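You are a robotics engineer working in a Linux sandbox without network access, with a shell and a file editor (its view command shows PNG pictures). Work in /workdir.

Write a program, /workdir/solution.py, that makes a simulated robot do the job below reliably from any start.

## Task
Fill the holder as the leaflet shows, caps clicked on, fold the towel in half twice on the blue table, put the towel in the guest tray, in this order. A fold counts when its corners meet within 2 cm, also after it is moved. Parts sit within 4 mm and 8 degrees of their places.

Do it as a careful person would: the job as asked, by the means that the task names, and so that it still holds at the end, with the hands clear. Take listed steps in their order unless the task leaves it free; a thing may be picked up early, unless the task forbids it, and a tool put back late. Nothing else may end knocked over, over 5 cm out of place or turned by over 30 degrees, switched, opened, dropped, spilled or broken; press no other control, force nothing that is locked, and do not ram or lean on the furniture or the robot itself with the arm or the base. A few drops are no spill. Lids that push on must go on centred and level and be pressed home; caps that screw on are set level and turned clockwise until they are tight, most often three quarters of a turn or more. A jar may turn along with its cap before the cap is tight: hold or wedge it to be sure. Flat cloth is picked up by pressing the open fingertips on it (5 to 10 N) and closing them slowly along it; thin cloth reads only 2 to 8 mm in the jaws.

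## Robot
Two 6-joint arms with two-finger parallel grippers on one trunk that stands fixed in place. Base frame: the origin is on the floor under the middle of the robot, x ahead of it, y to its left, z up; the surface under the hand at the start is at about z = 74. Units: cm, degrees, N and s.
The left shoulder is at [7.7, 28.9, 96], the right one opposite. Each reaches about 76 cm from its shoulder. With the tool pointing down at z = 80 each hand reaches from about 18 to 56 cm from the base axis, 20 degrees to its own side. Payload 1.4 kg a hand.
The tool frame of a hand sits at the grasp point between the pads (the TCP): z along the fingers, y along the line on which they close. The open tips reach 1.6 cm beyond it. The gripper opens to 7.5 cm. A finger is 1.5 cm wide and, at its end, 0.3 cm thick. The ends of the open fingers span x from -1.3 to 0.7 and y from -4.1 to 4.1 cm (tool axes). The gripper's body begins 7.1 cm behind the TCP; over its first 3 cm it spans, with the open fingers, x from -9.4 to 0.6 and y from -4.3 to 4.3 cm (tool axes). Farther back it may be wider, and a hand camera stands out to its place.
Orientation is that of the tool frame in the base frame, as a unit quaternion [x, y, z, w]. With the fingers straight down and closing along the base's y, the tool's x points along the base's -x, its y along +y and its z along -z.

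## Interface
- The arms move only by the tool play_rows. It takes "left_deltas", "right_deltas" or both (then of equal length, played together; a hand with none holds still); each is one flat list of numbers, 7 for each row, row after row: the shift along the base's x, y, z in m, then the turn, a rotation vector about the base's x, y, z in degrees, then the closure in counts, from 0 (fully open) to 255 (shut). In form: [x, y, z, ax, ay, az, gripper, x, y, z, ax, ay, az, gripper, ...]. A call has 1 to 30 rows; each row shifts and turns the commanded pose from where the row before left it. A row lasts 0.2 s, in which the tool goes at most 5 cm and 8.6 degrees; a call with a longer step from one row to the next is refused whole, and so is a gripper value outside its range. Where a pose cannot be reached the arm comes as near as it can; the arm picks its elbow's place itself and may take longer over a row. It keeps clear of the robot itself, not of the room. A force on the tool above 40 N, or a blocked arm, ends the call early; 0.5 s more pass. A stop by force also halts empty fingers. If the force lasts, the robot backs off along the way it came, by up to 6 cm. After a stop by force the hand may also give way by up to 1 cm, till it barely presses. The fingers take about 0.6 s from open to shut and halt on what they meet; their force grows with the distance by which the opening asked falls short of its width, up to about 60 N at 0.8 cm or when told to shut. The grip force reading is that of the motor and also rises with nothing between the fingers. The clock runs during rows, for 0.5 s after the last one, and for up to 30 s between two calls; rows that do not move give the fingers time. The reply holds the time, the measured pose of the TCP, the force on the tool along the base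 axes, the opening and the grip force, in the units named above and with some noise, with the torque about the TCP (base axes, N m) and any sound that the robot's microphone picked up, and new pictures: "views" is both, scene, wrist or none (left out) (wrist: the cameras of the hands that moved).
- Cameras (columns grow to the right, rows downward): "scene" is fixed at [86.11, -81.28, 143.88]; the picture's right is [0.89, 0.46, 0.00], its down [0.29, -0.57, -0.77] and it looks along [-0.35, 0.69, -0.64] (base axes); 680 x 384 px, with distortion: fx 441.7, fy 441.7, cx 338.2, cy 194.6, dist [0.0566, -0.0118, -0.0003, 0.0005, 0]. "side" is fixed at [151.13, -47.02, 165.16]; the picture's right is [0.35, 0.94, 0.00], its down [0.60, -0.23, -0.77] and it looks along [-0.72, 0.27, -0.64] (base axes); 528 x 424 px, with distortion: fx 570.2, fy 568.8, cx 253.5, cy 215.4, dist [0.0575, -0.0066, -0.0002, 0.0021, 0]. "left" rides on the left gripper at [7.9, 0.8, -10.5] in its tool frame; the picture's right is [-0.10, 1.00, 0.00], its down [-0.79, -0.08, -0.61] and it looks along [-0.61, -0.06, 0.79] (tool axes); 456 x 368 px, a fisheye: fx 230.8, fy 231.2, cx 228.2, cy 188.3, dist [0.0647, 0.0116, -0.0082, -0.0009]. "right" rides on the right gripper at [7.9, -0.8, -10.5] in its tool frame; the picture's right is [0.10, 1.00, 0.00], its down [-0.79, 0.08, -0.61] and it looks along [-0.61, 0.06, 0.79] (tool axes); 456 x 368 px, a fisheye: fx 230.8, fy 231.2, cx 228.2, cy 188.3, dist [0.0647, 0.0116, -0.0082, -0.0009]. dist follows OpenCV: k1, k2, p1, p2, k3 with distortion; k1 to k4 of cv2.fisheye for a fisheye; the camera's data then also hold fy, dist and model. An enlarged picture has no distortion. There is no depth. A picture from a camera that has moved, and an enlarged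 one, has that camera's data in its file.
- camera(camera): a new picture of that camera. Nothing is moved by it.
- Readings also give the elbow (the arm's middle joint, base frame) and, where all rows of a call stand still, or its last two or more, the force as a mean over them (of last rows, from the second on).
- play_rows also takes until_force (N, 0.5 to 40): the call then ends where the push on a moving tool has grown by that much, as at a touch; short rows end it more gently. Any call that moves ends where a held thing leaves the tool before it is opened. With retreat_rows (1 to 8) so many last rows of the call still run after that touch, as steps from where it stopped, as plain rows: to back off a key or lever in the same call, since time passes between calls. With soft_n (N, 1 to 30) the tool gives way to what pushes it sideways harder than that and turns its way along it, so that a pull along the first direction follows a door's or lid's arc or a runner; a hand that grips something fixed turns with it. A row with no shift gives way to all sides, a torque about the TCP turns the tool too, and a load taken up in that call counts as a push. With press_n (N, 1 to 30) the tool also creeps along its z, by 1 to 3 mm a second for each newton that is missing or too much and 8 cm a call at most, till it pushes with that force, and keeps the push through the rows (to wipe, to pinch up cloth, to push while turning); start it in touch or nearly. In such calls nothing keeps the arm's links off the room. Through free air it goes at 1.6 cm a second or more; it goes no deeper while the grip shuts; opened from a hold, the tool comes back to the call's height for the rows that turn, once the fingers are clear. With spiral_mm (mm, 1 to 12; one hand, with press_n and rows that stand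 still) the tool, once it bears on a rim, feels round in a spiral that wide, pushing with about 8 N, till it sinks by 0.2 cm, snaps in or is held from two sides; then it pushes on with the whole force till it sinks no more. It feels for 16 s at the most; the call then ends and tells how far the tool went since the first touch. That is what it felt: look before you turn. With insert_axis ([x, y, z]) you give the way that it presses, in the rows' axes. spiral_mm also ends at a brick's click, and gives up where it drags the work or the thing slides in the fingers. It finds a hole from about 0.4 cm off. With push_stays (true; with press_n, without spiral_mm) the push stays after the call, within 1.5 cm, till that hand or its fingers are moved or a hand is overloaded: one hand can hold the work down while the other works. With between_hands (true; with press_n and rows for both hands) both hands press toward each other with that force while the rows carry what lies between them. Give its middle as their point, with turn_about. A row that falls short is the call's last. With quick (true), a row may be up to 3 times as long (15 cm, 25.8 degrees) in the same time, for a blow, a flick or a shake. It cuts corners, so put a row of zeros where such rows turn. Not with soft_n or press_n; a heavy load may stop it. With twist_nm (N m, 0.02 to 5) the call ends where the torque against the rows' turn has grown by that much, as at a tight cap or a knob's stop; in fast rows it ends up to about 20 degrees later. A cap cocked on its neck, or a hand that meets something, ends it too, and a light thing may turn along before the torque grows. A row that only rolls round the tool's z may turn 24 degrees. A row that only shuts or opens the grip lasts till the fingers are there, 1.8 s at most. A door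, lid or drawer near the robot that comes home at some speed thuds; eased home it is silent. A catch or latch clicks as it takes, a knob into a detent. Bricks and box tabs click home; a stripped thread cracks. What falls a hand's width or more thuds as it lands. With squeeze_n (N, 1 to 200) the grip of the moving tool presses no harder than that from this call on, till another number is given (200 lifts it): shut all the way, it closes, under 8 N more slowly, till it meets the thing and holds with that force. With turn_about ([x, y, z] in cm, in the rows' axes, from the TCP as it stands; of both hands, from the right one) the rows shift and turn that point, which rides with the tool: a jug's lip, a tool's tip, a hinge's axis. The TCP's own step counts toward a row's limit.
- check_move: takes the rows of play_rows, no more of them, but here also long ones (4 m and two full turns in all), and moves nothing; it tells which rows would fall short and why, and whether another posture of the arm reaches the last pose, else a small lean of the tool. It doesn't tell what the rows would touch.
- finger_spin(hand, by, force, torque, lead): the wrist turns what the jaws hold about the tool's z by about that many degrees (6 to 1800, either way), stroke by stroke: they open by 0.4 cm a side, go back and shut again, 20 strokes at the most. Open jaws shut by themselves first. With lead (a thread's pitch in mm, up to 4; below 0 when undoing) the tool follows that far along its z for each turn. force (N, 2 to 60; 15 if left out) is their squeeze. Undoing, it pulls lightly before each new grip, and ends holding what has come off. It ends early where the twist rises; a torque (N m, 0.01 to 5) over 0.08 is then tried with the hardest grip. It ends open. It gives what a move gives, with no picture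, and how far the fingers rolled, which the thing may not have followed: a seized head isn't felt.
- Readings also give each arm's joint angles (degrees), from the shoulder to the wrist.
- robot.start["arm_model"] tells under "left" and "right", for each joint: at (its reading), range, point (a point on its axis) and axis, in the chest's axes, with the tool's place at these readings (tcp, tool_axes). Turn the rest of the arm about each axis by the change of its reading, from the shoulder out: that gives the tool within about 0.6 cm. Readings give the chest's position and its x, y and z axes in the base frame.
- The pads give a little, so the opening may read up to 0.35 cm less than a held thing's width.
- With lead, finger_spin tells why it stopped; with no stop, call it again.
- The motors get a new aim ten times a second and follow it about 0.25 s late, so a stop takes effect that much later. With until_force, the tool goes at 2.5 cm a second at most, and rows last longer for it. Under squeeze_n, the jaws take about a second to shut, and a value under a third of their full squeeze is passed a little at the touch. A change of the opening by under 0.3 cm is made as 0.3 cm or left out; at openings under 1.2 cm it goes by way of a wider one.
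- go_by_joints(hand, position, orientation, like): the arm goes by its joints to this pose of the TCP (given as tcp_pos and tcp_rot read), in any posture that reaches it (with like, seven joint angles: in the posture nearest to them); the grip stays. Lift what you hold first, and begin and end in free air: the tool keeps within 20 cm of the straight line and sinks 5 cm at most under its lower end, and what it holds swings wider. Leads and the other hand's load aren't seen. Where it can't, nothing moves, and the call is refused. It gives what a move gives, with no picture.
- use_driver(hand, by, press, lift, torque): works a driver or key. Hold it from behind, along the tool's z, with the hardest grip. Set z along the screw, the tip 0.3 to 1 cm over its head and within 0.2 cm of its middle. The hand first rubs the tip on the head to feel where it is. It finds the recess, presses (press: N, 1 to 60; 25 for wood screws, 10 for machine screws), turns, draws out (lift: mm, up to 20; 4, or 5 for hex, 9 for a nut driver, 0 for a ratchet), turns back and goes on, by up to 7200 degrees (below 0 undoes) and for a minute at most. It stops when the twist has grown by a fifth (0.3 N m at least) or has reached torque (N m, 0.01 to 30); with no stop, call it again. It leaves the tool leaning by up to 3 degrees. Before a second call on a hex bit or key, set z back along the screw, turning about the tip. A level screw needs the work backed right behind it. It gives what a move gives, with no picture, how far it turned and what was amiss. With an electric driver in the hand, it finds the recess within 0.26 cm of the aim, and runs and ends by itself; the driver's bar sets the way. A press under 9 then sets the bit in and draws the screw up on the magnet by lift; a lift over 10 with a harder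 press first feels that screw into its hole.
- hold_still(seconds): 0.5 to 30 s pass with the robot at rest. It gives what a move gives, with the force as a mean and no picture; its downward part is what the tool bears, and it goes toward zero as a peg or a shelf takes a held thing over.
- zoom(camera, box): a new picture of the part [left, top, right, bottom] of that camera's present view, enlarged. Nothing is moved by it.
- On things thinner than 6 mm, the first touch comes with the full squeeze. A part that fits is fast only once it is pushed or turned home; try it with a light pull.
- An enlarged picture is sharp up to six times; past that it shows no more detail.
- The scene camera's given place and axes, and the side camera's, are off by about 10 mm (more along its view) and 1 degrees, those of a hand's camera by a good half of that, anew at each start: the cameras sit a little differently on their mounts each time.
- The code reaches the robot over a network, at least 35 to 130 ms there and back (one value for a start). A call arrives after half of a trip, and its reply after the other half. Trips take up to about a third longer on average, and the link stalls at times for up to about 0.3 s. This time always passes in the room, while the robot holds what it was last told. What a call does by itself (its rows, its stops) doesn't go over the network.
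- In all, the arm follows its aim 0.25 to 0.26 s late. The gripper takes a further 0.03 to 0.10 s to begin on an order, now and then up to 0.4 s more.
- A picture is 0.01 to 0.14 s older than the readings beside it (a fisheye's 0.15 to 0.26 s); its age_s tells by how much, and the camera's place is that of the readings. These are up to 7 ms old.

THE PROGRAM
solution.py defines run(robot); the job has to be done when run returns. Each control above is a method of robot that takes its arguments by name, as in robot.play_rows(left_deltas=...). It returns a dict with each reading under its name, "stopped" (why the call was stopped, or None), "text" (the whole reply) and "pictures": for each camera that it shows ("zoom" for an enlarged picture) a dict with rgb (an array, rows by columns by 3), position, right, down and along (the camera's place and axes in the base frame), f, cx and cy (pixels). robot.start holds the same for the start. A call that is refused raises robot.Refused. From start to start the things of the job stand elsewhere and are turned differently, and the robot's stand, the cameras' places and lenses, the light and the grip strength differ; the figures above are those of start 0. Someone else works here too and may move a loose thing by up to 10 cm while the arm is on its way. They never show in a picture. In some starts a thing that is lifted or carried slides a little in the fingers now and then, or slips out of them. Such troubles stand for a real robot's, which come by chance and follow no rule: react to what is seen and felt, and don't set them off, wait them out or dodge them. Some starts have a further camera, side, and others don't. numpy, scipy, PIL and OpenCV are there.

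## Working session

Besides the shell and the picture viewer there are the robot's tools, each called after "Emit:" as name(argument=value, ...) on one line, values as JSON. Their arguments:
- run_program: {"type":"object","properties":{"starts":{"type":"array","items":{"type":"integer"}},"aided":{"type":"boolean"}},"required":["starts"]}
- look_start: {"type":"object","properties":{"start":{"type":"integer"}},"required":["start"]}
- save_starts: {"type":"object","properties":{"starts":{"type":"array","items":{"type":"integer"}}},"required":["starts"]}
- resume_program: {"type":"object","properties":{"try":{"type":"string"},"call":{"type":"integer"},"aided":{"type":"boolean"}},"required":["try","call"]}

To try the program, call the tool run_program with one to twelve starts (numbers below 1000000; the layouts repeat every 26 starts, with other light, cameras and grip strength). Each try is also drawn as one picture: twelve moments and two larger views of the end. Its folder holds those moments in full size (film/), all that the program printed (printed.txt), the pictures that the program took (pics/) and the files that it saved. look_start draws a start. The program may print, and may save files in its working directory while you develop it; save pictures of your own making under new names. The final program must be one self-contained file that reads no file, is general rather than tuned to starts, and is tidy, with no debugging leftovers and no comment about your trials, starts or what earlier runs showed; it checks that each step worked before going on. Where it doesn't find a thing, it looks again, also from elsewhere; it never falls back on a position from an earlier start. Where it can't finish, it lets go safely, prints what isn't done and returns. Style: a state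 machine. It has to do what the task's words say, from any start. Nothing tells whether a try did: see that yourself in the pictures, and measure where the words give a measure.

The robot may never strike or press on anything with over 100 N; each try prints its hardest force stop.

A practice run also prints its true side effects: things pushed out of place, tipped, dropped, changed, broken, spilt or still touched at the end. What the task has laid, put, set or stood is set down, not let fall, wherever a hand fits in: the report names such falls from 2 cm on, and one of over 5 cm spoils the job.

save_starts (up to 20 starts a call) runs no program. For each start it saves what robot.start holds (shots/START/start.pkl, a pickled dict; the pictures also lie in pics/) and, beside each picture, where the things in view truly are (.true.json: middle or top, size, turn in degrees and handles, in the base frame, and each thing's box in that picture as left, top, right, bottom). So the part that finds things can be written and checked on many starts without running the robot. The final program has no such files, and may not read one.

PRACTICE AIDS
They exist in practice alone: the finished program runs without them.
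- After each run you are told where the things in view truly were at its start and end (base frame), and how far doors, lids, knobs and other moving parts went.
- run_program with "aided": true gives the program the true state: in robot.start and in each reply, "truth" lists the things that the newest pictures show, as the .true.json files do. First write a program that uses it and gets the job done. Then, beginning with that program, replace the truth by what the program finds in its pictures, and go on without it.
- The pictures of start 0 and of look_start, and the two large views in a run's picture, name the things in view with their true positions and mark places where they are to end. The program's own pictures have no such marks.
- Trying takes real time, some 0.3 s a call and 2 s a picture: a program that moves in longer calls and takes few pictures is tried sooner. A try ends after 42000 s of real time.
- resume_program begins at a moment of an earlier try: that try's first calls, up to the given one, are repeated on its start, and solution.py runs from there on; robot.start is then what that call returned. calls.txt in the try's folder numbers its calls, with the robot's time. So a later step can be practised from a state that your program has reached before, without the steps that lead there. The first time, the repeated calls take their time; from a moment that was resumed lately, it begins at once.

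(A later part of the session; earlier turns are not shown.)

```bash
cd /workdir && cat src/c_calibration.py src/h_job.py dev.py rp.py build.py ed.py
```

```text
# ---------------------------------------------------------------------------------------------
# Calibration: the errors of arms and cameras and the places of things, fitted to all pictures
# ---------------------------------------------------------------------------------------------

FINGERTIPS = np.array([[0.35, -4.04, 1.65], [0.35, 4.04, 1.65]])


class Calibration:
    """A bundle adjustment over the unknowns of each arm, each fixed camera and each landmark."""

    JOINTS, SAG, BASE, MOUNT, DRIFT = slice(0, 6), slice(6, 8), slice(8, 14), slice(14, 20), slice(20, 26)
    ARM_SIGMA = ([1.5, 1.5, 1.5, 3.5, 3.5, 3.5] + [0.04, 0.3] + [1.2, 1.2, 1.2, 0.6, 0.6, 0.01]
                 + [0.5, 0.5, 1.2] + [0.6] * 3 + [0.05] * 3 + [0.15] * 3)
    ARM_MEAN = [0] * 6 + [0.06, 0.35] + [0, 0, 0, 0, -0.5, 0] + [0] * 12
    SAG_OF_JOINT = np.array([[0, 1, 1, 0, 0, 0], [0, 0, 0, 1, 1, 0]], float)

    def __init__(self):
        self.values, self.means, self.sigmas = np.zeros(0), np.zeros(0), np.zeros(0)
        self.covariance = np.zeros((0, 0))
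        self.linkages = {hand: Linkage(hand) for hand in HANDS}
        self.blocks = {hand: self.add_unknowns(self.ARM_MEAN, self.ARM_SIGMA) for hand in HANDS}
        self.shots = {}
        self.bearings = []
        self.lights = {hand: [] for hand in HANDS}
        self.mounts, self.tips = {}, {}

    def add_unknowns(self, means, sigmas):
        old = len(self.values)
        self.values, self.means = np.r_[self.values, means], np.r_[self.means, means]
        self.sigmas = np.r_[self.sigmas, sigmas]
        covariance = np.diag(self.sigmas ** 2)
        covariance[:old, :old] = self.covariance
        self.covariance = covariance
        return np.arange(old, len(self.values))

    def add_landmark(self, x, y, yaw=0.0, sigma=30.0, yaw_sigma=30.0):
        return self.add_unknowns([x, y, yaw], [sigma, sigma, yaw_sigma])

    def landmark(self, mark, z=TABLE_Z):
        return flat_pose(*self.values[mark], z)

    def add_shot(self, camera, view, angles=None):
        """Notes a picture; sightings that follow belong to it."""
        if camera not in self.blocks:
            self.blocks[camera] = self.add_unknowns([0] * 6, [1.0, 1.0, 1.5, 1.0, 1.0, 1.0])
        if camera in HANDS:
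            linkage = self.linkages[camera]
            shot = (inverse(linkage.tool(angles)) @ view.given, angles, linkage.torques(angles))
            self.values[self.blocks[camera][self.DRIFT]] = 0
        else:
            shot = (view.given,)
        self.shots.setdefault(camera, []).append(shot)
        view.camera, view.shot = camera, len(self.shots[camera]) - 1
        self.aim(view)

    def aim(self, view):
        view.pose = self.cameras(view.camera)[0][view.shot]

    def add_fingertips(self, view, tool):
        """The open fingertips show where the camera truly sits on the hand."""
        lights = self.lights[view.camera]
        if len(lights) < 12:
            lights.append(view.image.max(-1) / view.blue[2])
            guesses = view.project(carry(view.pose @ inverse(view.given) @ tool, FINGERTIPS))
            pixels = [fingertip(lights, guess) for guess in guesses]
            if len(lights) > 2 and all(pixel is not None for pixel in pixels):
                self.mounts[view.camera], self.tips[view.camera] = inverse(tool) @ view.given, view.bearing(pixels)

    def add_bearing(self, view, mark, offset, point, spread):
        """Notes that a point of a landmark was seen toward this point, as sharply as the spread says."""
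        pixel = view.project(point)
        bearing = view.bearing(pixel)
        per_pixel = np.linalg.pinv((view.bearing(pixel + np.eye(2) * 0.5) - bearing).T * 2)
        noise = np.linalg.inv(spread + 1e-3 * np.eye(2)) * 1.5 + np.eye(2) * (0.25 ** 2 + (0.03 * view.scale(point)) ** 2)
        weight = np.linalg.inv(np.linalg.cholesky(noise)) @ per_pixel @ (np.eye(3) - np.outer(bearing, bearing))
        self.bearings.append((view.camera, view.shot, mark, np.asarray(offset, float), weight))

    def base_error(self, hand):
        base = shift(self.linkages[hand].base)
        return base @ twist(self.values[self.blocks[hand][self.BASE]]) @ inverse(base)

    def joint_errors(self, hand, torques):
        values = self.values[self.blocks[hand]]
        return values[self.JOINTS] + values[self.SAG] @ self.SAG_OF_JOINT * torques

    def true_links(self, hand, angles):
        linkage = self.linkages[hand]
        return self.base_error(hand) @ linkage.links(angles + self.joint_errors(hand, linkage.torques(angles)))

    def angles_for(self, hand, pose):
        """The joint readings at which the tool truly has this pose, and the slack that they leave."""
        linkage = self.linkages[hand]
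        true, stretch = linkage.solve(inverse(self.base_error(hand)) @ pose)
        angles = true - self.joint_errors(hand, linkage.torques(true))
        return angles, np.minimum(np.minimum(linkage.slack(angles), linkage.slack(true) + 2), 3 * stretch)

    def cameras(self, camera):
        """Poses of all shots of a camera, and their motion (shift, spin) for each of its unknowns."""
        values = self.values[self.blocks[camera]]
        columns = [np.array(column) for column in zip(*self.shots[camera])]

        def hinges(axes, points):
            return np.radians(np.concatenate([np.cross(points, axes), axes + 0 * points], -1))

        def free(poses):
            axes = np.swapaxes(poses[..., :3, :3], -1, -2)
            return np.concatenate([np.concatenate([axes, 0 * axes], -1), hinges(axes, place(poses)[..., None, :])], -2)

        if camera not in HANDS:
            poses = columns[0] @ twist(values)
            return poses, free(poses)
        mounts, angles, torques = columns
        linkage = self.linkages[camera]
        links = self.base_error(camera) @ linkage.links(angles + self.joint_errors(camera, torques))
        poses = links[:, 6] @ mounts @ twist(values[self.MOUNT])
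        poses[-1] = poses[-1] @ twist(values[self.DRIFT])
        joints = hinges(linkage.joint_axes(links), place(links)[:, :6])
        base = np.broadcast_to(free(shift(linkage.base + values[self.BASE][:3])), joints.shape)
        newest = (np.arange(len(poses)) == len(poses) - 1)[:, None, None]
        sag = self.SAG_OF_JOINT @ (joints * torques[..., None])
        return poses, np.concatenate([joints, sag, base, free(poses), free(poses) * newest], 1)

    def sight_lines(self, camera, shots, marks, offsets):
        """Points as seen from the camera (base axes), their slopes for all unknowns, and its poses."""
        poses, motions = (array[shots] for array in self.cameras(camera))
        x, y, yaw = self.values[marks].T
        arms = (turn(2, yaw)[:, :3, :3] @ offsets[..., None])[..., 0]
        points = arms + np.c_[x, y, 0 * x]
        slopes, rows = np.zeros((len(points), 3, len(self.values))), np.arange(len(points))
        moved = motions[..., :3] + np.cross(motions[..., 3:], points[:, None])
        slopes[:, :, self.blocks[camera]] = -np.swapaxes(moved, 1, 2)
        slopes[rows, 0, marks[:, 0]] = slopes[rows, 1, marks[:, 1]] = 1
        slopes[rows, :, marks[:, 2]] = np.radians(np.cross(UP, arms))
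        return points - place(poses), slopes, poses

    def doubt(self, view, mark, offset):
        """Covariance of a landmark's point across the line of sight of this picture."""
        lines, slopes, _ = self.sight_lines(view.camera, [view.shot], mark[None], np.array([offset], float))
        across = np.eye(3) - np.outer(unit(lines[0]), unit(lines[0]))
        return across @ slopes[0] @ self.covariance @ slopes[0].T @ across

    def tip_misses(self, hand, mount):
        local = carry(inverse(self.mounts[hand] @ twist(mount)), FINGERTIPS)
        return (unit(local) - self.tips[hand]).ravel() / 0.002

    def solve(self, rounds=2):
        for remaining in range(rounds, 0, -1):
            normal, pull = np.diag(self.sigmas ** -2), (self.means - self.values) / self.sigmas ** 2
            for camera in self.shots:
                seen = [bearing[1:] for bearing in self.bearings if bearing[0] == camera]
                if not seen:
                    continue
                shots, marks, offsets, weights = (np.array(column) for column in zip(*seen))
                lines, slopes, poses = self.sight_lines(camera, shots, marks, offsets)
                weights = weights @ np.swapaxes(poses[:, :3, :3], 1, 2) / norm(lines)[:, None, None]
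                misses = (weights @ lines[..., None])[..., 0]
                trust = (1 + (norm(misses) / (2.5 * 3 ** max(remaining - 2, 0))) ** 2) ** -0.5
                slopes = (weights @ slopes * trust[:, None, None]).reshape(-1, len(self.values))
                normal += slopes.T @ slopes
                pull -= slopes.T @ (misses * trust[:, None]).ravel()
            for hand in self.mounts:
                block = self.blocks[hand][self.MOUNT]
                misses = self.tip_misses(hand, self.values[block])
                slopes = np.array([self.tip_misses(hand, self.values[block] + nudge) - misses
                                   for nudge in np.eye(6) * 1e-3]).T / 1e-3
                normal[np.ix_(block, block)] += slopes.T @ slopes
                pull[block] -= slopes.T @ misses
            self.covariance = np.linalg.inv(normal)
            self.values = self.values + self.covariance @ pull


# ---------------------------------------------------------------------------------------------
# The state machine
# ---------------------------------------------------------------------------------------------

class Job:
    def __init__(self, robot):
        self.link, self.scene = Link(robot), Scene()
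        self.arms = self.left, self.right = [Arm(hand, self.link, self.scene) for hand in HANDS]
        self.left.other, self.right.other = self.right, self.left
        self.way = self.missing = None
        self.troubles, self.searches = [], 0

    def survey(self):
        scene, pictures = self.scene, self.link.readings['pictures']
        views = []
        for camera in ('side', 'scene'):
            if camera in pictures:
                views.append(scene.view(camera, pictures[camera]))
                scene.observe(views[-1])
        views += [arm.take_in(pictures[arm.hand]) for arm in self.arms]
        scene.find_fixtures(views)
        for arm in (self.right, self.left):
            arm.other.park()
            feet = np.array([scene.foot(thing) for thing in scene.things if thing.support > 0.45])
            holder = place(scene.holder)
            targets = [feet.mean(0), holder, (feet.mean(0) + holder) / 2] * 2
            if arm is self.right:
                targets = [holder, carry(scene.holder, [20, -12, 0]), (feet.mean(0) + holder) / 2] * 2
            views += [view for view in (look_at(arm, target) for target in targets) if view]
        scene.find_fixtures(views)
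        return 'choose'

    def target(self, kind):
        """Where a thing of this kind goes next, and the bottle that a cap would go on."""
        if kind != CAP:
            return self.scene.hole(kind), None
        bottle = next(bottle for bottle in map(self.scene.seated, BOTTLES[3::-1]) if not bottle.capped)
        return self.scene.foot(bottle) + CAP_SEAT * UP, bottle

    def choose(self):
        """Bottles first, then caps; the far end of the holder before the near one."""
        scene = self.scene
        wanted = [kind for kind in BOTTLES[::-1] if not scene.seated(kind)]
        if not wanted and all(scene.seated(kind).capped for kind in BOTTLES[:4]):
            return None
        self.missing = next((kind for kind in wanted or [CAP] if not scene.loose(kind)), None)
        if self.missing is not None:
            return 'search'
        ways = [plan_carry(self.arms, thing, *self.target(kind)) for kind in wanted or [CAP] for thing in scene.loose(kind)]
        ways = [way for way in ways if way]
        if not ways:
            raise Trouble('there is no way to grip the things that are left')
        self.way = min(ways, key=lambda way: way.cost - 3 * way.thing.kind + 4 * way.thing.failures)
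        return 'pick'

    def search(self):
        self.searches += 1
        target = self.scene.place_to_search(self.missing)
        if target is None or self.searches > 40:
            return None
        for arm in sorted(self.arms, key=lambda arm: abs(norm(target[:2] - arm.linkage.base[:2]) - 25)):
            if len(viewpoints(arm, target)[0]):
                arm.other.park()
                arm.rise()
                if look_at(arm, target, novelty=0.3):
                    break
        return 'choose'

    def pick(self):
        self.way.thing.failures += 1
        pick_up(self.way)
        return 'put'

    def put(self):
        if not self.way.final:
            set_down(self.way)
        elif self.way.thing.kind == CAP:
            press_cap(self.way, self.target(CAP)[1])
        else:
            seat_bottle(self.way)
        return 'choose'

    def recover(self):
        """After trouble: find out what the hands still hold, get clear of the work and look."""
        for arm in self.arms:
            if arm.load and arm.gap < width_of(arm.load.kind) - 0.9:
                self.scene.lose(arm.load, load_foot(arm))
                arm.load = None
            if arm.load and self.way.snapped:
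                self.target(CAP)[1].capped = True
                let_go(arm)
            arm.rise()
            if arm.load:
                return 'replan'
        return 'choose'

    def replan(self):
        """The hand still holds its load: it tries once more, then sets the thing down to grip it anew."""
        way, arm = self.way, self.way.arm
        check_load(arm)
        target, bottle = self.target(arm.load.kind)
        held = {(arm, way.slant): (0, way.pick)}
        again = cheapest_carry(way.thing, held, target, grasp_options([arm], arm.load.kind, target, 1.0, [bottle]), True)
        if again is None or way.setbacks:
            again = relay([arm], way.thing, held) or relay([arm], way.thing, held, None, 90) or again
        if again is None:
            raise Trouble(f'there is no place for the {NAMES[arm.load.kind]}')
        self.way, again.setbacks = again, way.setbacks + 1
        return 'put'

    STATES = ('survey', 'choose', 'search', 'pick', 'put', 'recover', 'replan')

    def work(self, state):
        while state:
            try:
                state = getattr(self, state)()
            except Trouble as trouble:
                self.troubles.append(str(trouble))
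                state = 'recover' if len(self.troubles) < 9 else None
        print(self.troubles, [NAMES[t.kind] + '+' * t.capped for t in self.scene.things if t.seated])


def run(robot):
    Job(robot).work('survey')
# ---- development instrumentation only ----
import pickle as _pk, time as _tm, sys as _sys, os as _os, traceback as _tb, types as _ty, glob as _gl
np.set_printoptions(precision=2,suppress=True,linewidth=200,legacy='1.25')
_LOG=open('log.txt','w'); _T0=_tm.time(); _TR={'all':[],'n0':0}; _CALLS=[]
def L(*a):
    print(*a,file=_LOG); _LOG.flush()
def ncall(): return _TR['n0']+len(_CALLS)
_call=Link.call
def _logged(self,control,**k):
    r=_call(self,control,**k); _CALLS.append((control,k,{a:({c:{x:y for x,y in d.items() if x!='rgb'} for c,d in b.items()} if a=='pictures' else b) for a,b in r.items()}))
    if r.get('truth'): _TR['all']=r['truth']
    n=ncall(); fn=[f.name for f in _tb.extract_stack()[-7:-1] if f.name not in('play','run','_logged','<module>','g','<genexpr>','<listcomp>','work','w_')][-3:]
    if control=='play_rows':
        o={a:b for a,b in k.items() if 'deltas' not in a}; hs=[h for h in HANDS if h+'_deltas' in k]
        extra=[l[:90] for l in r['text'].split('\n') if any(w in l for w in('heard','short'))]
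        L(n,'t%.0f'%r['time_s'],'>'.join(fn),len(k[hs[0]+'_deltas'])//7,o or '',*['%s %s F%s gap %s/%s'%(h[0],np.array(r[h+'_tcp_pos']),np.array(r[h+'_wrist_force']),r[h+'_finger_gap'],r[h+'_finger_force']) for h in hs],(r['stopped'] or '')[:75],*extra)
    else: L(n,control,*k.values(),'>'.join(fn))
    for c,p in (r.get('pictures') or {}).items():
        if p.get('rgb') is not None:
            _os.makedirs('my',exist_ok=True); cv2.imwrite('my/%03d_%s.png'%(n,c),p['rgb'][...,::-1])
    return r
Link.call=_logged
def truth(name): return [t for t in _TR['all'] if name in t['name']]
def near(p,d=3.5): return [(t['name'][-12:],t['centre'],t['tilt']) for t in _TR['all'] if 'centre' in t and norm(np.array(t['centre'])-p)<d and 'tilt' in t]
def after(owner,name,note):
    f=getattr(owner,name) if owner else globals()[name]
    def w_(*a,**k):
        r=f(*a,**k); L('     ',name,*note(r,*a)); return r
    if owner: setattr(owner,name,w_)
    else: globals()[name]=w_
after(Arm,'approach',lambda r,arm,goal,*a:(difference(goal,arm.pose),))
after(None,'check_load',lambda q,arm:(place(arm.grasp),'foot',place(arm.pose@arm.grasp),near(place(arm.pose))))
def _snap(job,state):
    _sys.modules[__name__]=m=_ty.ModuleType(__name__); m.__dict__.update(globals())
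    rb,job.link.robot=job.link.robot,None; pics=job.link.readings.pop('pictures',None)
    _os.makedirs('snap',exist_ok=True)
    try: _pk.dump((job,state,ncall()),open('snap/%03d.pkl'%ncall(),'wb'))
    except Exception as e: L('snap failed',repr(e))
    job.link.robot=rb
    if pics is not None: job.link.readings['pictures']=pics
class _Un(_pk.Unpickler):
    def find_class(self,m,n): return globals()[n] if n in globals() and 'numpy' not in m and m!='builtins' else super().find_class(m,n)
def resumed(robot):
    p=[l for l in open('/workdir/resume.txt').read().split() if l.split('/')[0].split('_')[1]==_os.getcwd().split('/')[-1].split('_')[1]][-1]
    job,state,n=_Un(open('/workdir/runs/'+p,'rb')).load(); _TR['n0']=n
    job.link.robot=robot; job.link.readings.update(robot.start); _TR['all']=robot.start.get('truth') or []
    for k,v in vars(Job(robot,)).items() if False else (): job.__dict__.setdefault(k,v)
    return job,state
def _note(job,name,r):
    w=getattr(job,'way',None)
    if name.startswith('choose') and r=='pick': L('   way',NAMES[w.thing.kind],w.arm.hand,'slant',w.slant,w.pick,w.put,'cost %.1f'%w.cost,'final',w.final,'at',job.scene.foot(w.thing),'to',w.target)
    if name in('survey','search'): L('   things',[(t.kind,job.scene.foot(t)[:2].round(1).tolist(),round(t.support,1)) for t in job.scene.things])
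def _wrap(name):
    f=getattr(Job,name)
    def g(self):
        L('==',name,'call',ncall(),'real %.0f'%(_tm.time()-_T0)); _snap(self,name)
        try: r=f(self)
        except Trouble as e: L('   TROUBLE',e); raise
        _note(self,name,r); return r
    setattr(Job,name,g)
for _n in getattr(Job,'STATES',('survey','choose_bottle','choose_cap','pick','put')): _wrap(_n)
def main(robot):
    job,state=resumed(robot) if robot.start.get('time_s',1)>0 else (Job(robot),'survey')
    job.work(state)
def run(robot):
    _pk.dump(dict(robot.start),open('start.pkl','wb'))
    try: main(robot)
    except Exception: L(_tb.format_exc()); print(_tb.format_exc().splitlines()[-1])
    finally: _pk.dump(_CALLS,open('calls.pkl','wb'))
for _k,_v in dict(votes=0,checks=0).items(): setattr(Thing,_k,_v)
"""offline replay helpers"""
import pickle,glob,os,sys
import core
from core import *
import lay
np.set_printoptions(precision=2,suppress=True,linewidth=200,legacy='1.25')
class Un(pickle.Unpickler):
    def find_class(self,m,n): return getattr(core,n) if hasattr(core,n) and 'numpy' not in m and m!='builtins' else super().find_class(m,n)
def snap(run,n): return Un(open(f'runs/{run}/snap/{n:03d}.pkl','rb')).load()[0]
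def calls(run):
    C=pickle.load(open(f'runs/{run}/calls.pkl','rb'))
    n0=int(open(f'runs/{run}/log.txt').read().split('call ')[1].split()[0])
    return {n0+i+1:c for i,c in enumerate(C)}
def picture(run,C,n):
    (cam,p),=C[n][2]['pictures'].items(); p=dict(p); p['rgb']=cv2.imread(f'runs/{run}/my/{n:03d}_{cam}.png')[...,::-1].copy(); return cam,p
def start(run):
    f=f'runs/{run}/start.pkl'
    return pickle.load(open(f,'rb')) if os.path.exists(f) else lay.start(int(run.split('start')[1]))
class Fake:
    class Refused(Exception): pass
    def __init__(s,run): s.start=start(run)
def draw(view,pts,col=(255,0,0),img=None,z=2):
    if img is None: img=cv2.resize(np.clip(view.image,0,255).astype(np.uint8),None,fx=z,fy=z,interpolation=cv2.INTER_CUBIC)
    for p in view.project(np.reshape(pts,(-1,3))):
        if np.isfinite(p).all() and abs(p).max()<5000: cv2.circle(img,tuple(np.round((p+.5)*z-.5).astype(int).tolist()),1,col,-1)
    return img
def show(imgs,cols=3,f='v/a.png'):
    h=max(i.shape[0] for i in imgs); w=max(i.shape[1] for i in imgs); rows=-(-len(imgs)//cols)
    M=np.zeros((rows*h,min(cols,len(imgs))*w,3),np.uint8)
    for k,i in enumerate(imgs): M[k//cols*h:k//cols*h+i.shape[0],k%cols*w:k%cols*w+i.shape[1]]=i
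    cv2.imwrite(f,M[...,::-1])
import glob,sys
src=''.join(open(f).read() for f in sorted(glob.glob('/workdir/src/[a-z]_*.py')))
open('/workdir/core.py','w').write(src)
if len(sys.argv)>1:
    extra=''.join('\n'+open('/workdir/'+f).read() for f in sys.argv[1:] if f!='final')
    open('/workdir/solution.py','w').write(src.rstrip()+'\n'+extra)
def sub(f,a,b,n=1):
    f='/workdir/src/'+f if '/' not in f else f
    s=open(f).read(); assert s.count(a)>=1,(f,a); assert n!=1 or s.count(a)==1,('many',a); open(f,'w').write(s.replace(a,b))
def cut(f,start,end,new):
    """replace from the text start up to (not including) the text end"""
    f='/workdir/src/'+f
    s=open(f).read(); i=s.index(start); j=len(s) if end is None else s.index(end,i+1); open(f,'w').write(s[:i]+new+s[j:])
```

```bash
cd /workdir && cat src/d_scene.py
```

```text
# ---------------------------------------------------------------------------------------------
# The scene: what stands where
# ---------------------------------------------------------------------------------------------

HOLDER_HALF = np.array([14.3, 3.0])
HOLDER_TOP = TABLE_Z + 2.4
SEAT_Z = TABLE_Z + 0.8
HOLES = np.outer(np.arange(-2, 3) * 5.6, [1, 0, 0])
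PALE = {WHITE: 1.0, OTHER: 1.0}
PLATE = np.r_[grid([-13.8, -8.4, -2.8, 2.8, 8.4, 13.8], [-2.4, -1.2, 0, 1.2, 2.4])]
HOLDER_PLAN = [((HOLES[k] + CIRCLE[::3] * 1.9)[:, :2], {**dict.fromkeys(RING_COLOURS[k], 0.05), k: 0.12})
               for k in BOTTLES]
HOLDER_PLAN += [(PLATE, {WHITE: 0.25, OTHER: 0.25, TABLE: -0.15}),
                (np.r_[grid(np.arange(-12, 13, 3), [-5.5, 5.5]), grid([-16.5, 16.5], [-2, 0, 2])],
                 {TABLE: 0.15, YELLOW: 0.1, WHITE: -0.1})]

TRAY_HALF = np.array([10.0, 13.5])
TRAY_TOP = TABLE_Z + 2.8
TRAY_RIM = np.r_[grid([-1, 1], np.linspace(-0.8, 0.8, 7)), grid(np.linspace(-0.8, 0.8, 7), [-1, 1])]
WOOD = {BROWN: 0.5, ORANGE: 0.4, OTHER: 0.15, TABLE: -0.2}
TRAY_PLAN = [(np.r_[TRAY_RIM * (TRAY_HALF - 0.6), TRAY_RIM * (TRAY_HALF - 5)], WOOD),
             (TRAY_RIM * (TRAY_HALF + 0.6), {colour: -worth for colour, worth in WOOD.items()})]
# The leaflet leans back from its foot, which lies along its own x.
LEAFLET_PLAN = [(grid(np.linspace(-19, 19, 14), [1, 2]), {WHITE: 0.3, OTHER: 0.2, TABLE: -0.3}),
                (grid([-19.8, 19.8], [0.6, 1.2]), {WHITE: 0.2, OTHER: 0.15, TABLE: -0.2}),
                (grid(np.linspace(-19, 19, 14), [-0.8]), {TABLE: 0.3}),
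                (grid([-22.2, 22.2], [0.6, 1.2]), {TABLE: 0.2})]
# The table lies on the +y side of its near edge.
EDGE_PLAN = [(grid(np.linspace(-30, 30, 21), [0.7, 2]), {TABLE: 0.5}),
             (grid(np.linspace(-30, 30, 21), [-0.7, -2]), {TABLE: -0.5, WHITE: 0.5, OTHER: 0.5})]


def box_gap(pose, low, high, points):
    """Signed distance of points from a box given in the axes of a pose."""
    local = carry(inverse(pose), points)
    beyond = np.maximum(np.subtract(low, local), np.subtract(local, high))
    return norm(np.maximum(beyond, 0)) + np.minimum(beyond.max(-1), 0)


def post_gap(centre, radius, top, points):
    aside, above = norm(points[..., :2] - centre[:2]) - radius, points[..., 2] - top
    return np.hypot(np.maximum(aside, 0), np.maximum(above, 0)) + np.minimum(np.maximum(aside, above), 0)


def leaflet_gap(pose, points, half_width=21.0):
    before_face = carry(inverse(pose), points) @ [0, -0.9, 0.43]
    return np.maximum(box_gap(pose, (-half_width, 0, -5), (half_width, 19.5, 26.5), points), before_face)


def body_gap(points):
    """Distance of points from the robot's beam, its mast and the feet of its arms."""
    gap = box_gap(np.eye(4), (-9, -43.3, 78), (16.3, 43.3, 86.2), points)
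    for centre, radius, top in (((0, 0), 4.5, 200), ((6.5, 30), 5.4, 103), ((6.5, -30), 5.4, 103)):
        gap = np.minimum(gap, post_gap(np.array(centre), radius, top, points))
    return gap


class Thing:
    """A bottle or a cap that rests on the table or, once seated, stands in the holder."""

    def __init__(self, kind, mark, support, attitude):
        self.kind, self.mark, self.support, self.attitude = kind, mark, support, attitude
        self.seated = self.capped = False
        self.failures = self.checks = self.votes = 0

    @property
    def known(self):
        """Whether it has been seen well enough to be gripped; a fallen cap or shaker must have shown an end."""
        return self.support > 1.2 and (self.votes > 0 or self.attitude != 90 or self.kind not in (CAP, PURPLE))

    @property
    def z(self):
        return SEAT_Z if self.seated else TABLE_Z

    @property
    def local(self):
        """Its pose in the axes of its landmark."""
        return resting(self.kind, UP * self.z, 0, self.attitude)

    @property
    def offset(self):
        """The point of its landmark by which it is followed."""
        return carry(self.local, 6.2 * UP if self.seated else middle_of(self.kind))

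    @property
    def size(self):
        """Radius and height of a post that encloses it."""
        if self.attitude == 90:
            return (1.5, 2.5) if self.kind == CAP else (3.8, 3.2)
        return (1.25, 1.7) if self.kind == CAP else (1.6, 8.0 if self.capped else 7.2)

    @property
    def shape(self):
        if not self.seated:
            return shape_of(self.kind)
        body = (((1.6, 3.8),) + (SHAKER if self.kind == PURPLE else BODY)[2:], (self.kind,), 4.0)
        top = (tuple((r, z + 6.2) for r, z in LID) if self.capped else NECK, (WHITE,), -1)
        return [body] if self.kind == PURPLE else [body, top]


class Scene:
    """Keeps track of the holder, the bottles and the caps in every picture that is taken."""

    def __init__(self):
        self.calibration = Calibration()
        self.things = []
        self.holder_mark = None
        self.holder_support = 0.0
        self.blues = {}
        self.table = self.leaflet = self.tray = None
        self.heap = np.zeros((0, 3))
        self.cells = grid(np.arange(0, 85, 2.5), np.arange(-55, 85, 2.5), [TABLE_Z])
        self.searched = np.zeros(len(self.cells), bool)
        self.last_known = {}

    @property
    def holder(self):
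        return self.calibration.landmark(self.holder_mark)

    def hole(self, kind):
        return at_height(carry(self.holder, HOLES[kind]), SEAT_Z)

    def foot(self, thing):
        return at_height(self.calibration.values[thing.mark], thing.z)

    def heading(self, thing):
        return self.calibration.values[thing.mark][2]

    def pose(self, thing):
        return self.calibration.landmark(thing.mark, 0) @ thing.local

    def loose(self, kind):
        """The things of a kind that rest on the table and have been seen well, best first."""
        things = [thing for thing in self.things if thing.kind == kind and not thing.seated and thing.known]
        return sorted(things, key=lambda thing: -thing.support)[:4 if kind == CAP else 1]

    def seated(self, kind):
        return next((thing for thing in self.things if thing.kind == kind and thing.seated), None)

    def add(self, kind, foot, support, sigma=30.0, heading=0.0, attitude=0):
        if attitude == -90:
            heading, attitude = heading + 180, 90
        self.things.append(Thing(kind, self.calibration.add_landmark(*foot[:2], heading, sigma, 10), support, attitude))
        return self.things[-1]

    def renew(self, thing, foot, sigma):
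        thing.mark = self.calibration.add_landmark(*foot[:2], self.heading(thing), sigma, 10)

    def reverse(self, thing):
        """The thing's ends have been mistaken for each other."""
        if thing.attitude == 90:
            thing.mark = self.calibration.add_landmark(*self.foot(thing)[:2], self.heading(thing) + 180, 0.3, 8)
        else:
            thing.attitude = 180 - thing.attitude
        thing.votes = 1

    def renew_holder(self, plan=None, sigma=0.25):
        """From now on the holder, with all that is in it, may stand a little (or quite) elsewhere."""
        old = self.holder
        plan = self.calibration.values[self.holder_mark] if plan is None else plan
        self.holder_mark = self.calibration.add_landmark(*plan, sigma, 4 * sigma)
        for thing in self.things:
            if thing.seated:
                self.renew(thing, carry(self.holder @ inverse(old), self.foot(thing)), sigma)

    def fixture_gap(self, points):
        """Distance from the holder, the tray and the leaflet; an unseen leaflet is taken to be wide and near."""
        if self.holder_mark is None:
            return np.full(np.shape(points)[:-1], 99.0)
        gap = box_gap(self.holder, np.r_[-HOLDER_HALF, -5], np.r_[HOLDER_HALF, 2.4], points)
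        if self.tray is not None:
            gap = np.minimum(gap, box_gap(self.tray, np.r_[-TRAY_HALF, -5], np.r_[TRAY_HALF, 2.8], points))
        if self.leaflet is not None:
            gap = np.minimum(gap, leaflet_gap(self.leaflet, points))
        return gap

    def gap(self, points, skip=()):
        """Distance of points from everything on the table but the towel."""
        gap = self.fixture_gap(points)
        if self.leaflet is None and self.holder_mark is not None:
            gap = np.minimum(gap, leaflet_gap(self.holder @ shift([0, 4, 0]), points, 36.0))
        for thing in self.things:
            if thing not in skip and thing.support > 0.45:
                radius, height = thing.size
                gap = np.minimum(gap, post_gap(self.foot(thing), radius, thing.z + height, points))
        return gap

    def heap_gap(self, points):
        """Distance of points from the crumpled towel."""
        if not len(self.heap):
            return np.full(np.shape(points)[:-1], 99.0)
        return cKDTree(self.heap).query(points, distance_upper_bound=8)[0].clip(0, 8) - 0.8

    def inset(self, points):
        """How far points lie in from the table's near edge."""
        return carry(inverse(self.table), points)[..., 1]

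    def find_fixtures(self, views):
        """Finds the table's near edge, the leaflet, the tray and the crumpled towel in these pictures."""
        for view in views:
            self.calibration.aim(view)
        holder, yaw = self.holder, self.calibration.values[self.holder_mark][2]
        plan, score = match_plan(views, TABLE_Z, EDGE_PLAN, carry(holder, [0, -32, 0]), 10, yaw + np.arange(-30, 31, 1.5))
        if score > 0.6:
            self.table = flat_pose(*plan)
        plan, score = match_plan(views, TABLE_Z, LEAFLET_PLAN, carry(holder, [0, 12, 0]), 20, yaw + np.arange(-20, 21, 2))
        if score > 0.55:
            self.leaflet = flat_pose(*plan)
        self.find_tray(views, carry(holder, [25, -10, 0]), 30)
        cells = carry(holder, grid(np.arange(-40, 40, 1.5), np.arange(-36, 12, 1.5), np.arange(0.5, 9, 1.5)))
        labels = np.array([view.label_at(cells) for view in views])
        seen, yellow = (labels < DARK).sum(0), (labels == YELLOW).sum(0)
        self.heap = cells[(yellow >= np.maximum(2, 0.6 * seen)) & ((labels == TABLE).sum(0) <= 0.08 * seen)]

    def find_tray(self, views, around, reach):
        plan, _ = match_plan(views, TRAY_TOP, TRAY_PLAN, around, reach, np.arange(-90, 90, 5), 0.8)
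        plan, score = match_plan(views, TRAY_TOP, TRAY_PLAN, plan, 2, plan[2] + np.arange(-5, 6), 0.3)
        if score > 0.3:
            self.tray = flat_pose(*plan)
        return score > 0.3

    def view(self, camera, picture, angles=None):
        view = View(picture, self.blues.get(camera))
        self.blues.setdefault(camera, view.blue)
        self.calibration.add_shot(camera, view, angles)
        return view

    def observe(self, view, covers=()):
        """Takes in a picture. The covers are outlines of what the hands hold."""
        sightings = [sighting for kind in BOTTLES + (CAP,) for sighting in detect(view, kind, kind in self.last_known)
                     if not any(inside(hull, sighting.pixel[None], 2)[0] for hull in covers)]
        self.lock_on(view, sightings)
        seen = self.track(view, covers)
        if self.holder_mark is None or self.holder_gone(view):
            self.search_holder(view)
        for thing in seen:
            if thing.votes < 0 and not thing.seated:
                self.reverse(thing)
        self.forget_missing(view, seen)
        self.add_new(view, sightings)
        if view.camera in HANDS:
            near = norm(self.cells - view.eye) < 42
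            self.searched |= near & (view.label_at(self.cells) == TABLE) & (view.label_at(self.cells + UP) == TABLE)
        return seen

    def lose(self, thing, point):
        """A thing is no longer where it was; the table round that place has to be searched anew."""
        if thing in self.things:
            self.things.remove(thing)
        self.last_known[thing.kind] = at_height(point, TABLE_Z)
        self.searched &= norm(self.cells - self.last_known[thing.kind]) > 22

    def place_to_search(self, kind):
        """A doubtful sighting of a missing thing, else the nearest part of the table not yet seen bare."""
        for thing in self.things:
            if thing.kind == kind and not thing.seated and not thing.known and thing.checks < 1 + 2 * thing.support:
                thing.checks += 1
                return self.foot(thing) + middle_of(kind)
        usual = carry(self.holder, [-18, -16, 0])
        cells = self.cells + UP
        free = ~self.searched & (self.inset(cells) > 1) & (self.gap(cells) > 1) & (self.heap_gap(cells) > 0.5)
        free &= (carry(inverse(self.holder), cells)[:, 1] < 25) & (body_gap(cells + 7 * UP) > -4)
        if not free.any():
            return None
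        crowd = np.array([len(near) for near in cKDTree(cells[free]).query_ball_point(cells[free], 6)])
        best = cells[free][np.argmin(norm(cells[free] - self.last_known.get(kind, usual)) - 0.5 * crowd)]
        self.searched |= norm(cells - best) < 4
        return best

    def sigma(self, view, mark, offset):
        return np.sqrt(np.trace(self.calibration.doubt(view, mark, offset)))

    def candidates(self, view, sighting):
        """The known things that a sighting could be."""
        ray, matches = view.ray(sighting.pixel), []
        for thing in self.things:
            if thing.kind == sighting.kind and thing.attitude % 180 == sighting.attitude:
                line = carry(self.pose(thing), middle_of(thing.kind)) - view.eye
                miss = line - ray * norm(line)
                doubt = self.calibration.doubt(view, thing.mark, thing.offset) + 0.3 ** 2 * np.eye(3)
                if miss @ np.linalg.solve(doubt, miss) < 14:
                    matches.append(thing)
        return matches

    def lock_on(self, view, sightings):
        """While the camera's pose is in doubt, bottles, holder and caps settle it roughly in turn."""
        calibration, count = self.calibration, len(self.calibration.bearings)
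        for kinds in (BOTTLES, (), (CAP,)):
            before = len(calibration.bearings)
            for sighting in sightings:
                matches = self.candidates(view, sighting) if sighting.kind in kinds else []
                for thing in matches if len(matches) == 1 else []:
                    if not thing.seated and self.sigma(view, thing.mark, thing.offset) > 0.25:
                        spread = 3 * sighting.quality * np.eye(2)
                        calibration.add_bearing(view, thing.mark, thing.offset, sighting.point(view), spread)
            if not kinds and self.holder_mark is not None:
                self.lock_on_holder(view)
            if len(calibration.bearings) > before:
                calibration.solve(4)
                calibration.aim(view)
        del calibration.bearings[count:]

    def lock_on_holder(self, view):
        sigma = self.sigma(view, self.holder_mark, UP * HOLDER_TOP)
        if sigma > 0.25:
            x, y, yaw = self.calibration.values[self.holder_mark]
            plan, score = match_plan([view], HOLDER_TOP, HOLDER_PLAN, (x, y), min(2 + 4 * sigma, 12),
                                     yaw + np.arange(-8, 9, 2), 0.35)
            if score > 0.55:
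                for hole in HOLES[::4]:
                    self.calibration.add_bearing(view, self.holder_mark, hole + UP * HOLDER_TOP,
                                                 carry(flat_pose(*plan, HOLDER_TOP), hole), np.eye(2))

    def fit_things(self, view, covers):
        hulls = {thing: hulls_of(view, thing.shape, self.pose(thing))
                 for thing in self.things if thing.support > 1.2}
        fits = []
        for thing in self.things:
            foot = self.foot(thing)
            if view.label_at(at_height(foot, thing.offset[2])) == UNSEEN or norm(foot - view.eye) < 5:
                continue
            nearer = [hull for other in hulls if norm(self.foot(other) - view.eye) < norm(foot - view.eye)
                      for hull in hulls[other]]
            pose, quality, spread = spot(view, thing.shape, self.pose(thing), 0.6, nearer + list(covers))
            firmness = np.linalg.eigvalsh(spread)[0]
            if firmness > 2.5 and quality > (0.3 if thing.seated else 0.36 if firmness > 5.5 else 0.6):
                thing.votes = min(thing.votes + end_vote(view, thing.kind, pose), 2)
                for along in (-2, 2) if thing.attitude == 90 else (0,):
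                    offset = thing.offset + (along, 0, 0)
                    fits.append((thing, offset, carry(pose @ inverse(thing.local), offset), spread))
        if self.holder_mark is not None:
            covers = list(covers) + [hull for parts in hulls.values() for hull in parts]
            for kind in BOTTLES:
                centre = at_height(self.hole(kind), HOLDER_TOP)
                if view.scale(centre) * unit(view.eye - centre)[2] > 2.2:
                    pose, quality, spread = spot(view, [(RING, RING_COLOURS[kind], -1)], shift(centre), 0.6, covers)
                    if quality > 0.65 and np.linalg.eigvalsh(spread)[0] > 3:
                        fits.append((None, HOLES[kind] + UP * HOLDER_TOP, place(pose), spread))
        return fits

    def track(self, view, covers):
        """Fits each known outline where it is expected. What has shifted gets a new landmark."""
        calibration, count = self.calibration, len(self.calibration.bearings)
        fits = [(thing, offset, view.project(point), spread)
                for thing, offset, point, spread in self.fit_things(view, covers)]
        for second_go in (False, True):
            del calibration.bearings[count:]
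            for thing, offset, pixel, spread in fits:
                mark = thing.mark if thing else self.holder_mark
                point = view.eye + view.ray(pixel) * norm(carry(calibration.landmark(mark, 0), offset) - view.eye)
                calibration.add_bearing(view, mark, offset, point, spread)
            calibration.solve()
            calibration.aim(view)
            if second_go or not self.renew_shifted(view, fits):
                break
        seen = list(dict.fromkeys(fit[0] for fit in fits if fit[0]))
        for thing in seen:
            thing.support += 0.8
        self.holder_support += sum(fit[0] is None for fit in fits)
        return seen

    def renew_shifted(self, view, fits):
        rings_off, renewed = [], False
        for thing, offset, pixel, spread in fits:
            point = carry(self.calibration.landmark(thing.mark if thing else self.holder_mark, 0), offset)
            off = norm(view.project(point) - pixel) > 1.5 + 0.22 * view.scale(point)
            if thing is None:
                rings_off.append(off)
            elif off and np.linalg.eigvalsh(spread)[0] > 8:
                self.renew(thing, self.foot(thing), 1.0)
                renewed = True
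        if sum(rings_off) > max(1, len(rings_off) / 2):
            self.renew_holder(sigma=1.0)
            renewed = True
        return renewed

    def share(self, view, thing, colours):
        """How much of a thing's core shows these colours."""
        core = solid(shape_of(thing.kind)[0][0]) * 0.6 + middle_of(thing.kind) * 0.4
        return np.isin(view.label_at(carry(self.pose(thing), core)), colours).mean()

    def shows(self, view, thing):
        return thing in view.seen or self.share(view, thing, shape_of(thing.kind)[0][1]) > 0.9

    def forget_missing(self, view, seen):
        for thing in list(self.things):
            if thing not in seen and not thing.seated:
                bare = self.share(view, thing, TABLE) > 0.6 and self.sigma(view, thing.mark, thing.offset) < 1.0
                if bare and thing.support > 1.2:
                    self.lose(thing, self.foot(thing))
                elif bare or (thing.support < 1.2 and self.fixture_gap(self.foot(thing) + UP) < 0):
                    self.things.remove(thing)

    def add_new(self, view, sightings):
        for sighting in sightings:
            kind, point = sighting.kind, sighting.point(view)
            rivals = [thing for thing in self.things if kind in (CAP, thing.kind)
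                      and (thing.support > 1.2 or thing.kind != kind or thing.attitude == sighting.attitude)]
            hulls = [hull for thing in rivals for hull in hulls_of(view, thing.shape, self.pose(thing))]
            if self.holder_mark is not None:
                corners = grid(*np.outer(HOLDER_HALF, [-1, 1]), [0, 2.4])
                hulls.append(view.hull(carry(self.holder, corners)))
            if self.candidates(view, sighting) or any(inside(hull, sighting.pixel[None])[0] for hull in hulls):
                continue
            if self.leaflet is not None and leaflet_gap(self.leaflet, np.linspace(point, view.eye, 40)).min() < 0:
                continue
            thing = self.add(kind, point, sighting.quality, 30.0, sighting.heading, sighting.attitude)
            self.calibration.add_bearing(view, thing.mark, thing.offset, point, sighting.spread * sighting.quality)
        self.calibration.solve(1)

    def holder_gone(self, view):
        labels = view.label(view.project(carry(self.holder, np.c_[PLATE * (1, 0.6), np.full(len(PLATE), 2.4)])))
        return np.sum(labels == TABLE) > 6 and self.sigma(view, self.holder_mark, UP * HOLDER_TOP) < 0.7

    def search_holder(self, view):
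        if self.holder_mark is None or self.holder_support < 4:
            plan, _ = match_plan([view], HOLDER_TOP, HOLDER_PLAN, (52, 5), 36, np.arange(-180, 180, 4), 0.5)
        else:
            x, y, yaw = self.calibration.values[self.holder_mark]
            plan, _ = match_plan([view], HOLDER_TOP, HOLDER_PLAN, (x, y), 14, yaw + np.arange(-48, 49, 4), 0.5)
        plan, score = match_plan([view], HOLDER_TOP, HOLDER_PLAN, plan, 1.5, plan[2] + np.arange(-3, 3.5, 1), 0.2)
        if score < 0.6:
            return
        if self.holder_mark is None:
            self.holder_mark = self.calibration.add_landmark(*plan)
        else:
            self.renew_holder(plan, 1.0)
        for hole in HOLES[::4]:
            self.calibration.add_bearing(view, self.holder_mark, hole + UP * HOLDER_TOP,
                                         carry(flat_pose(*plan, HOLDER_TOP), hole), 0.5 * np.eye(2))
        self.calibration.solve()
```

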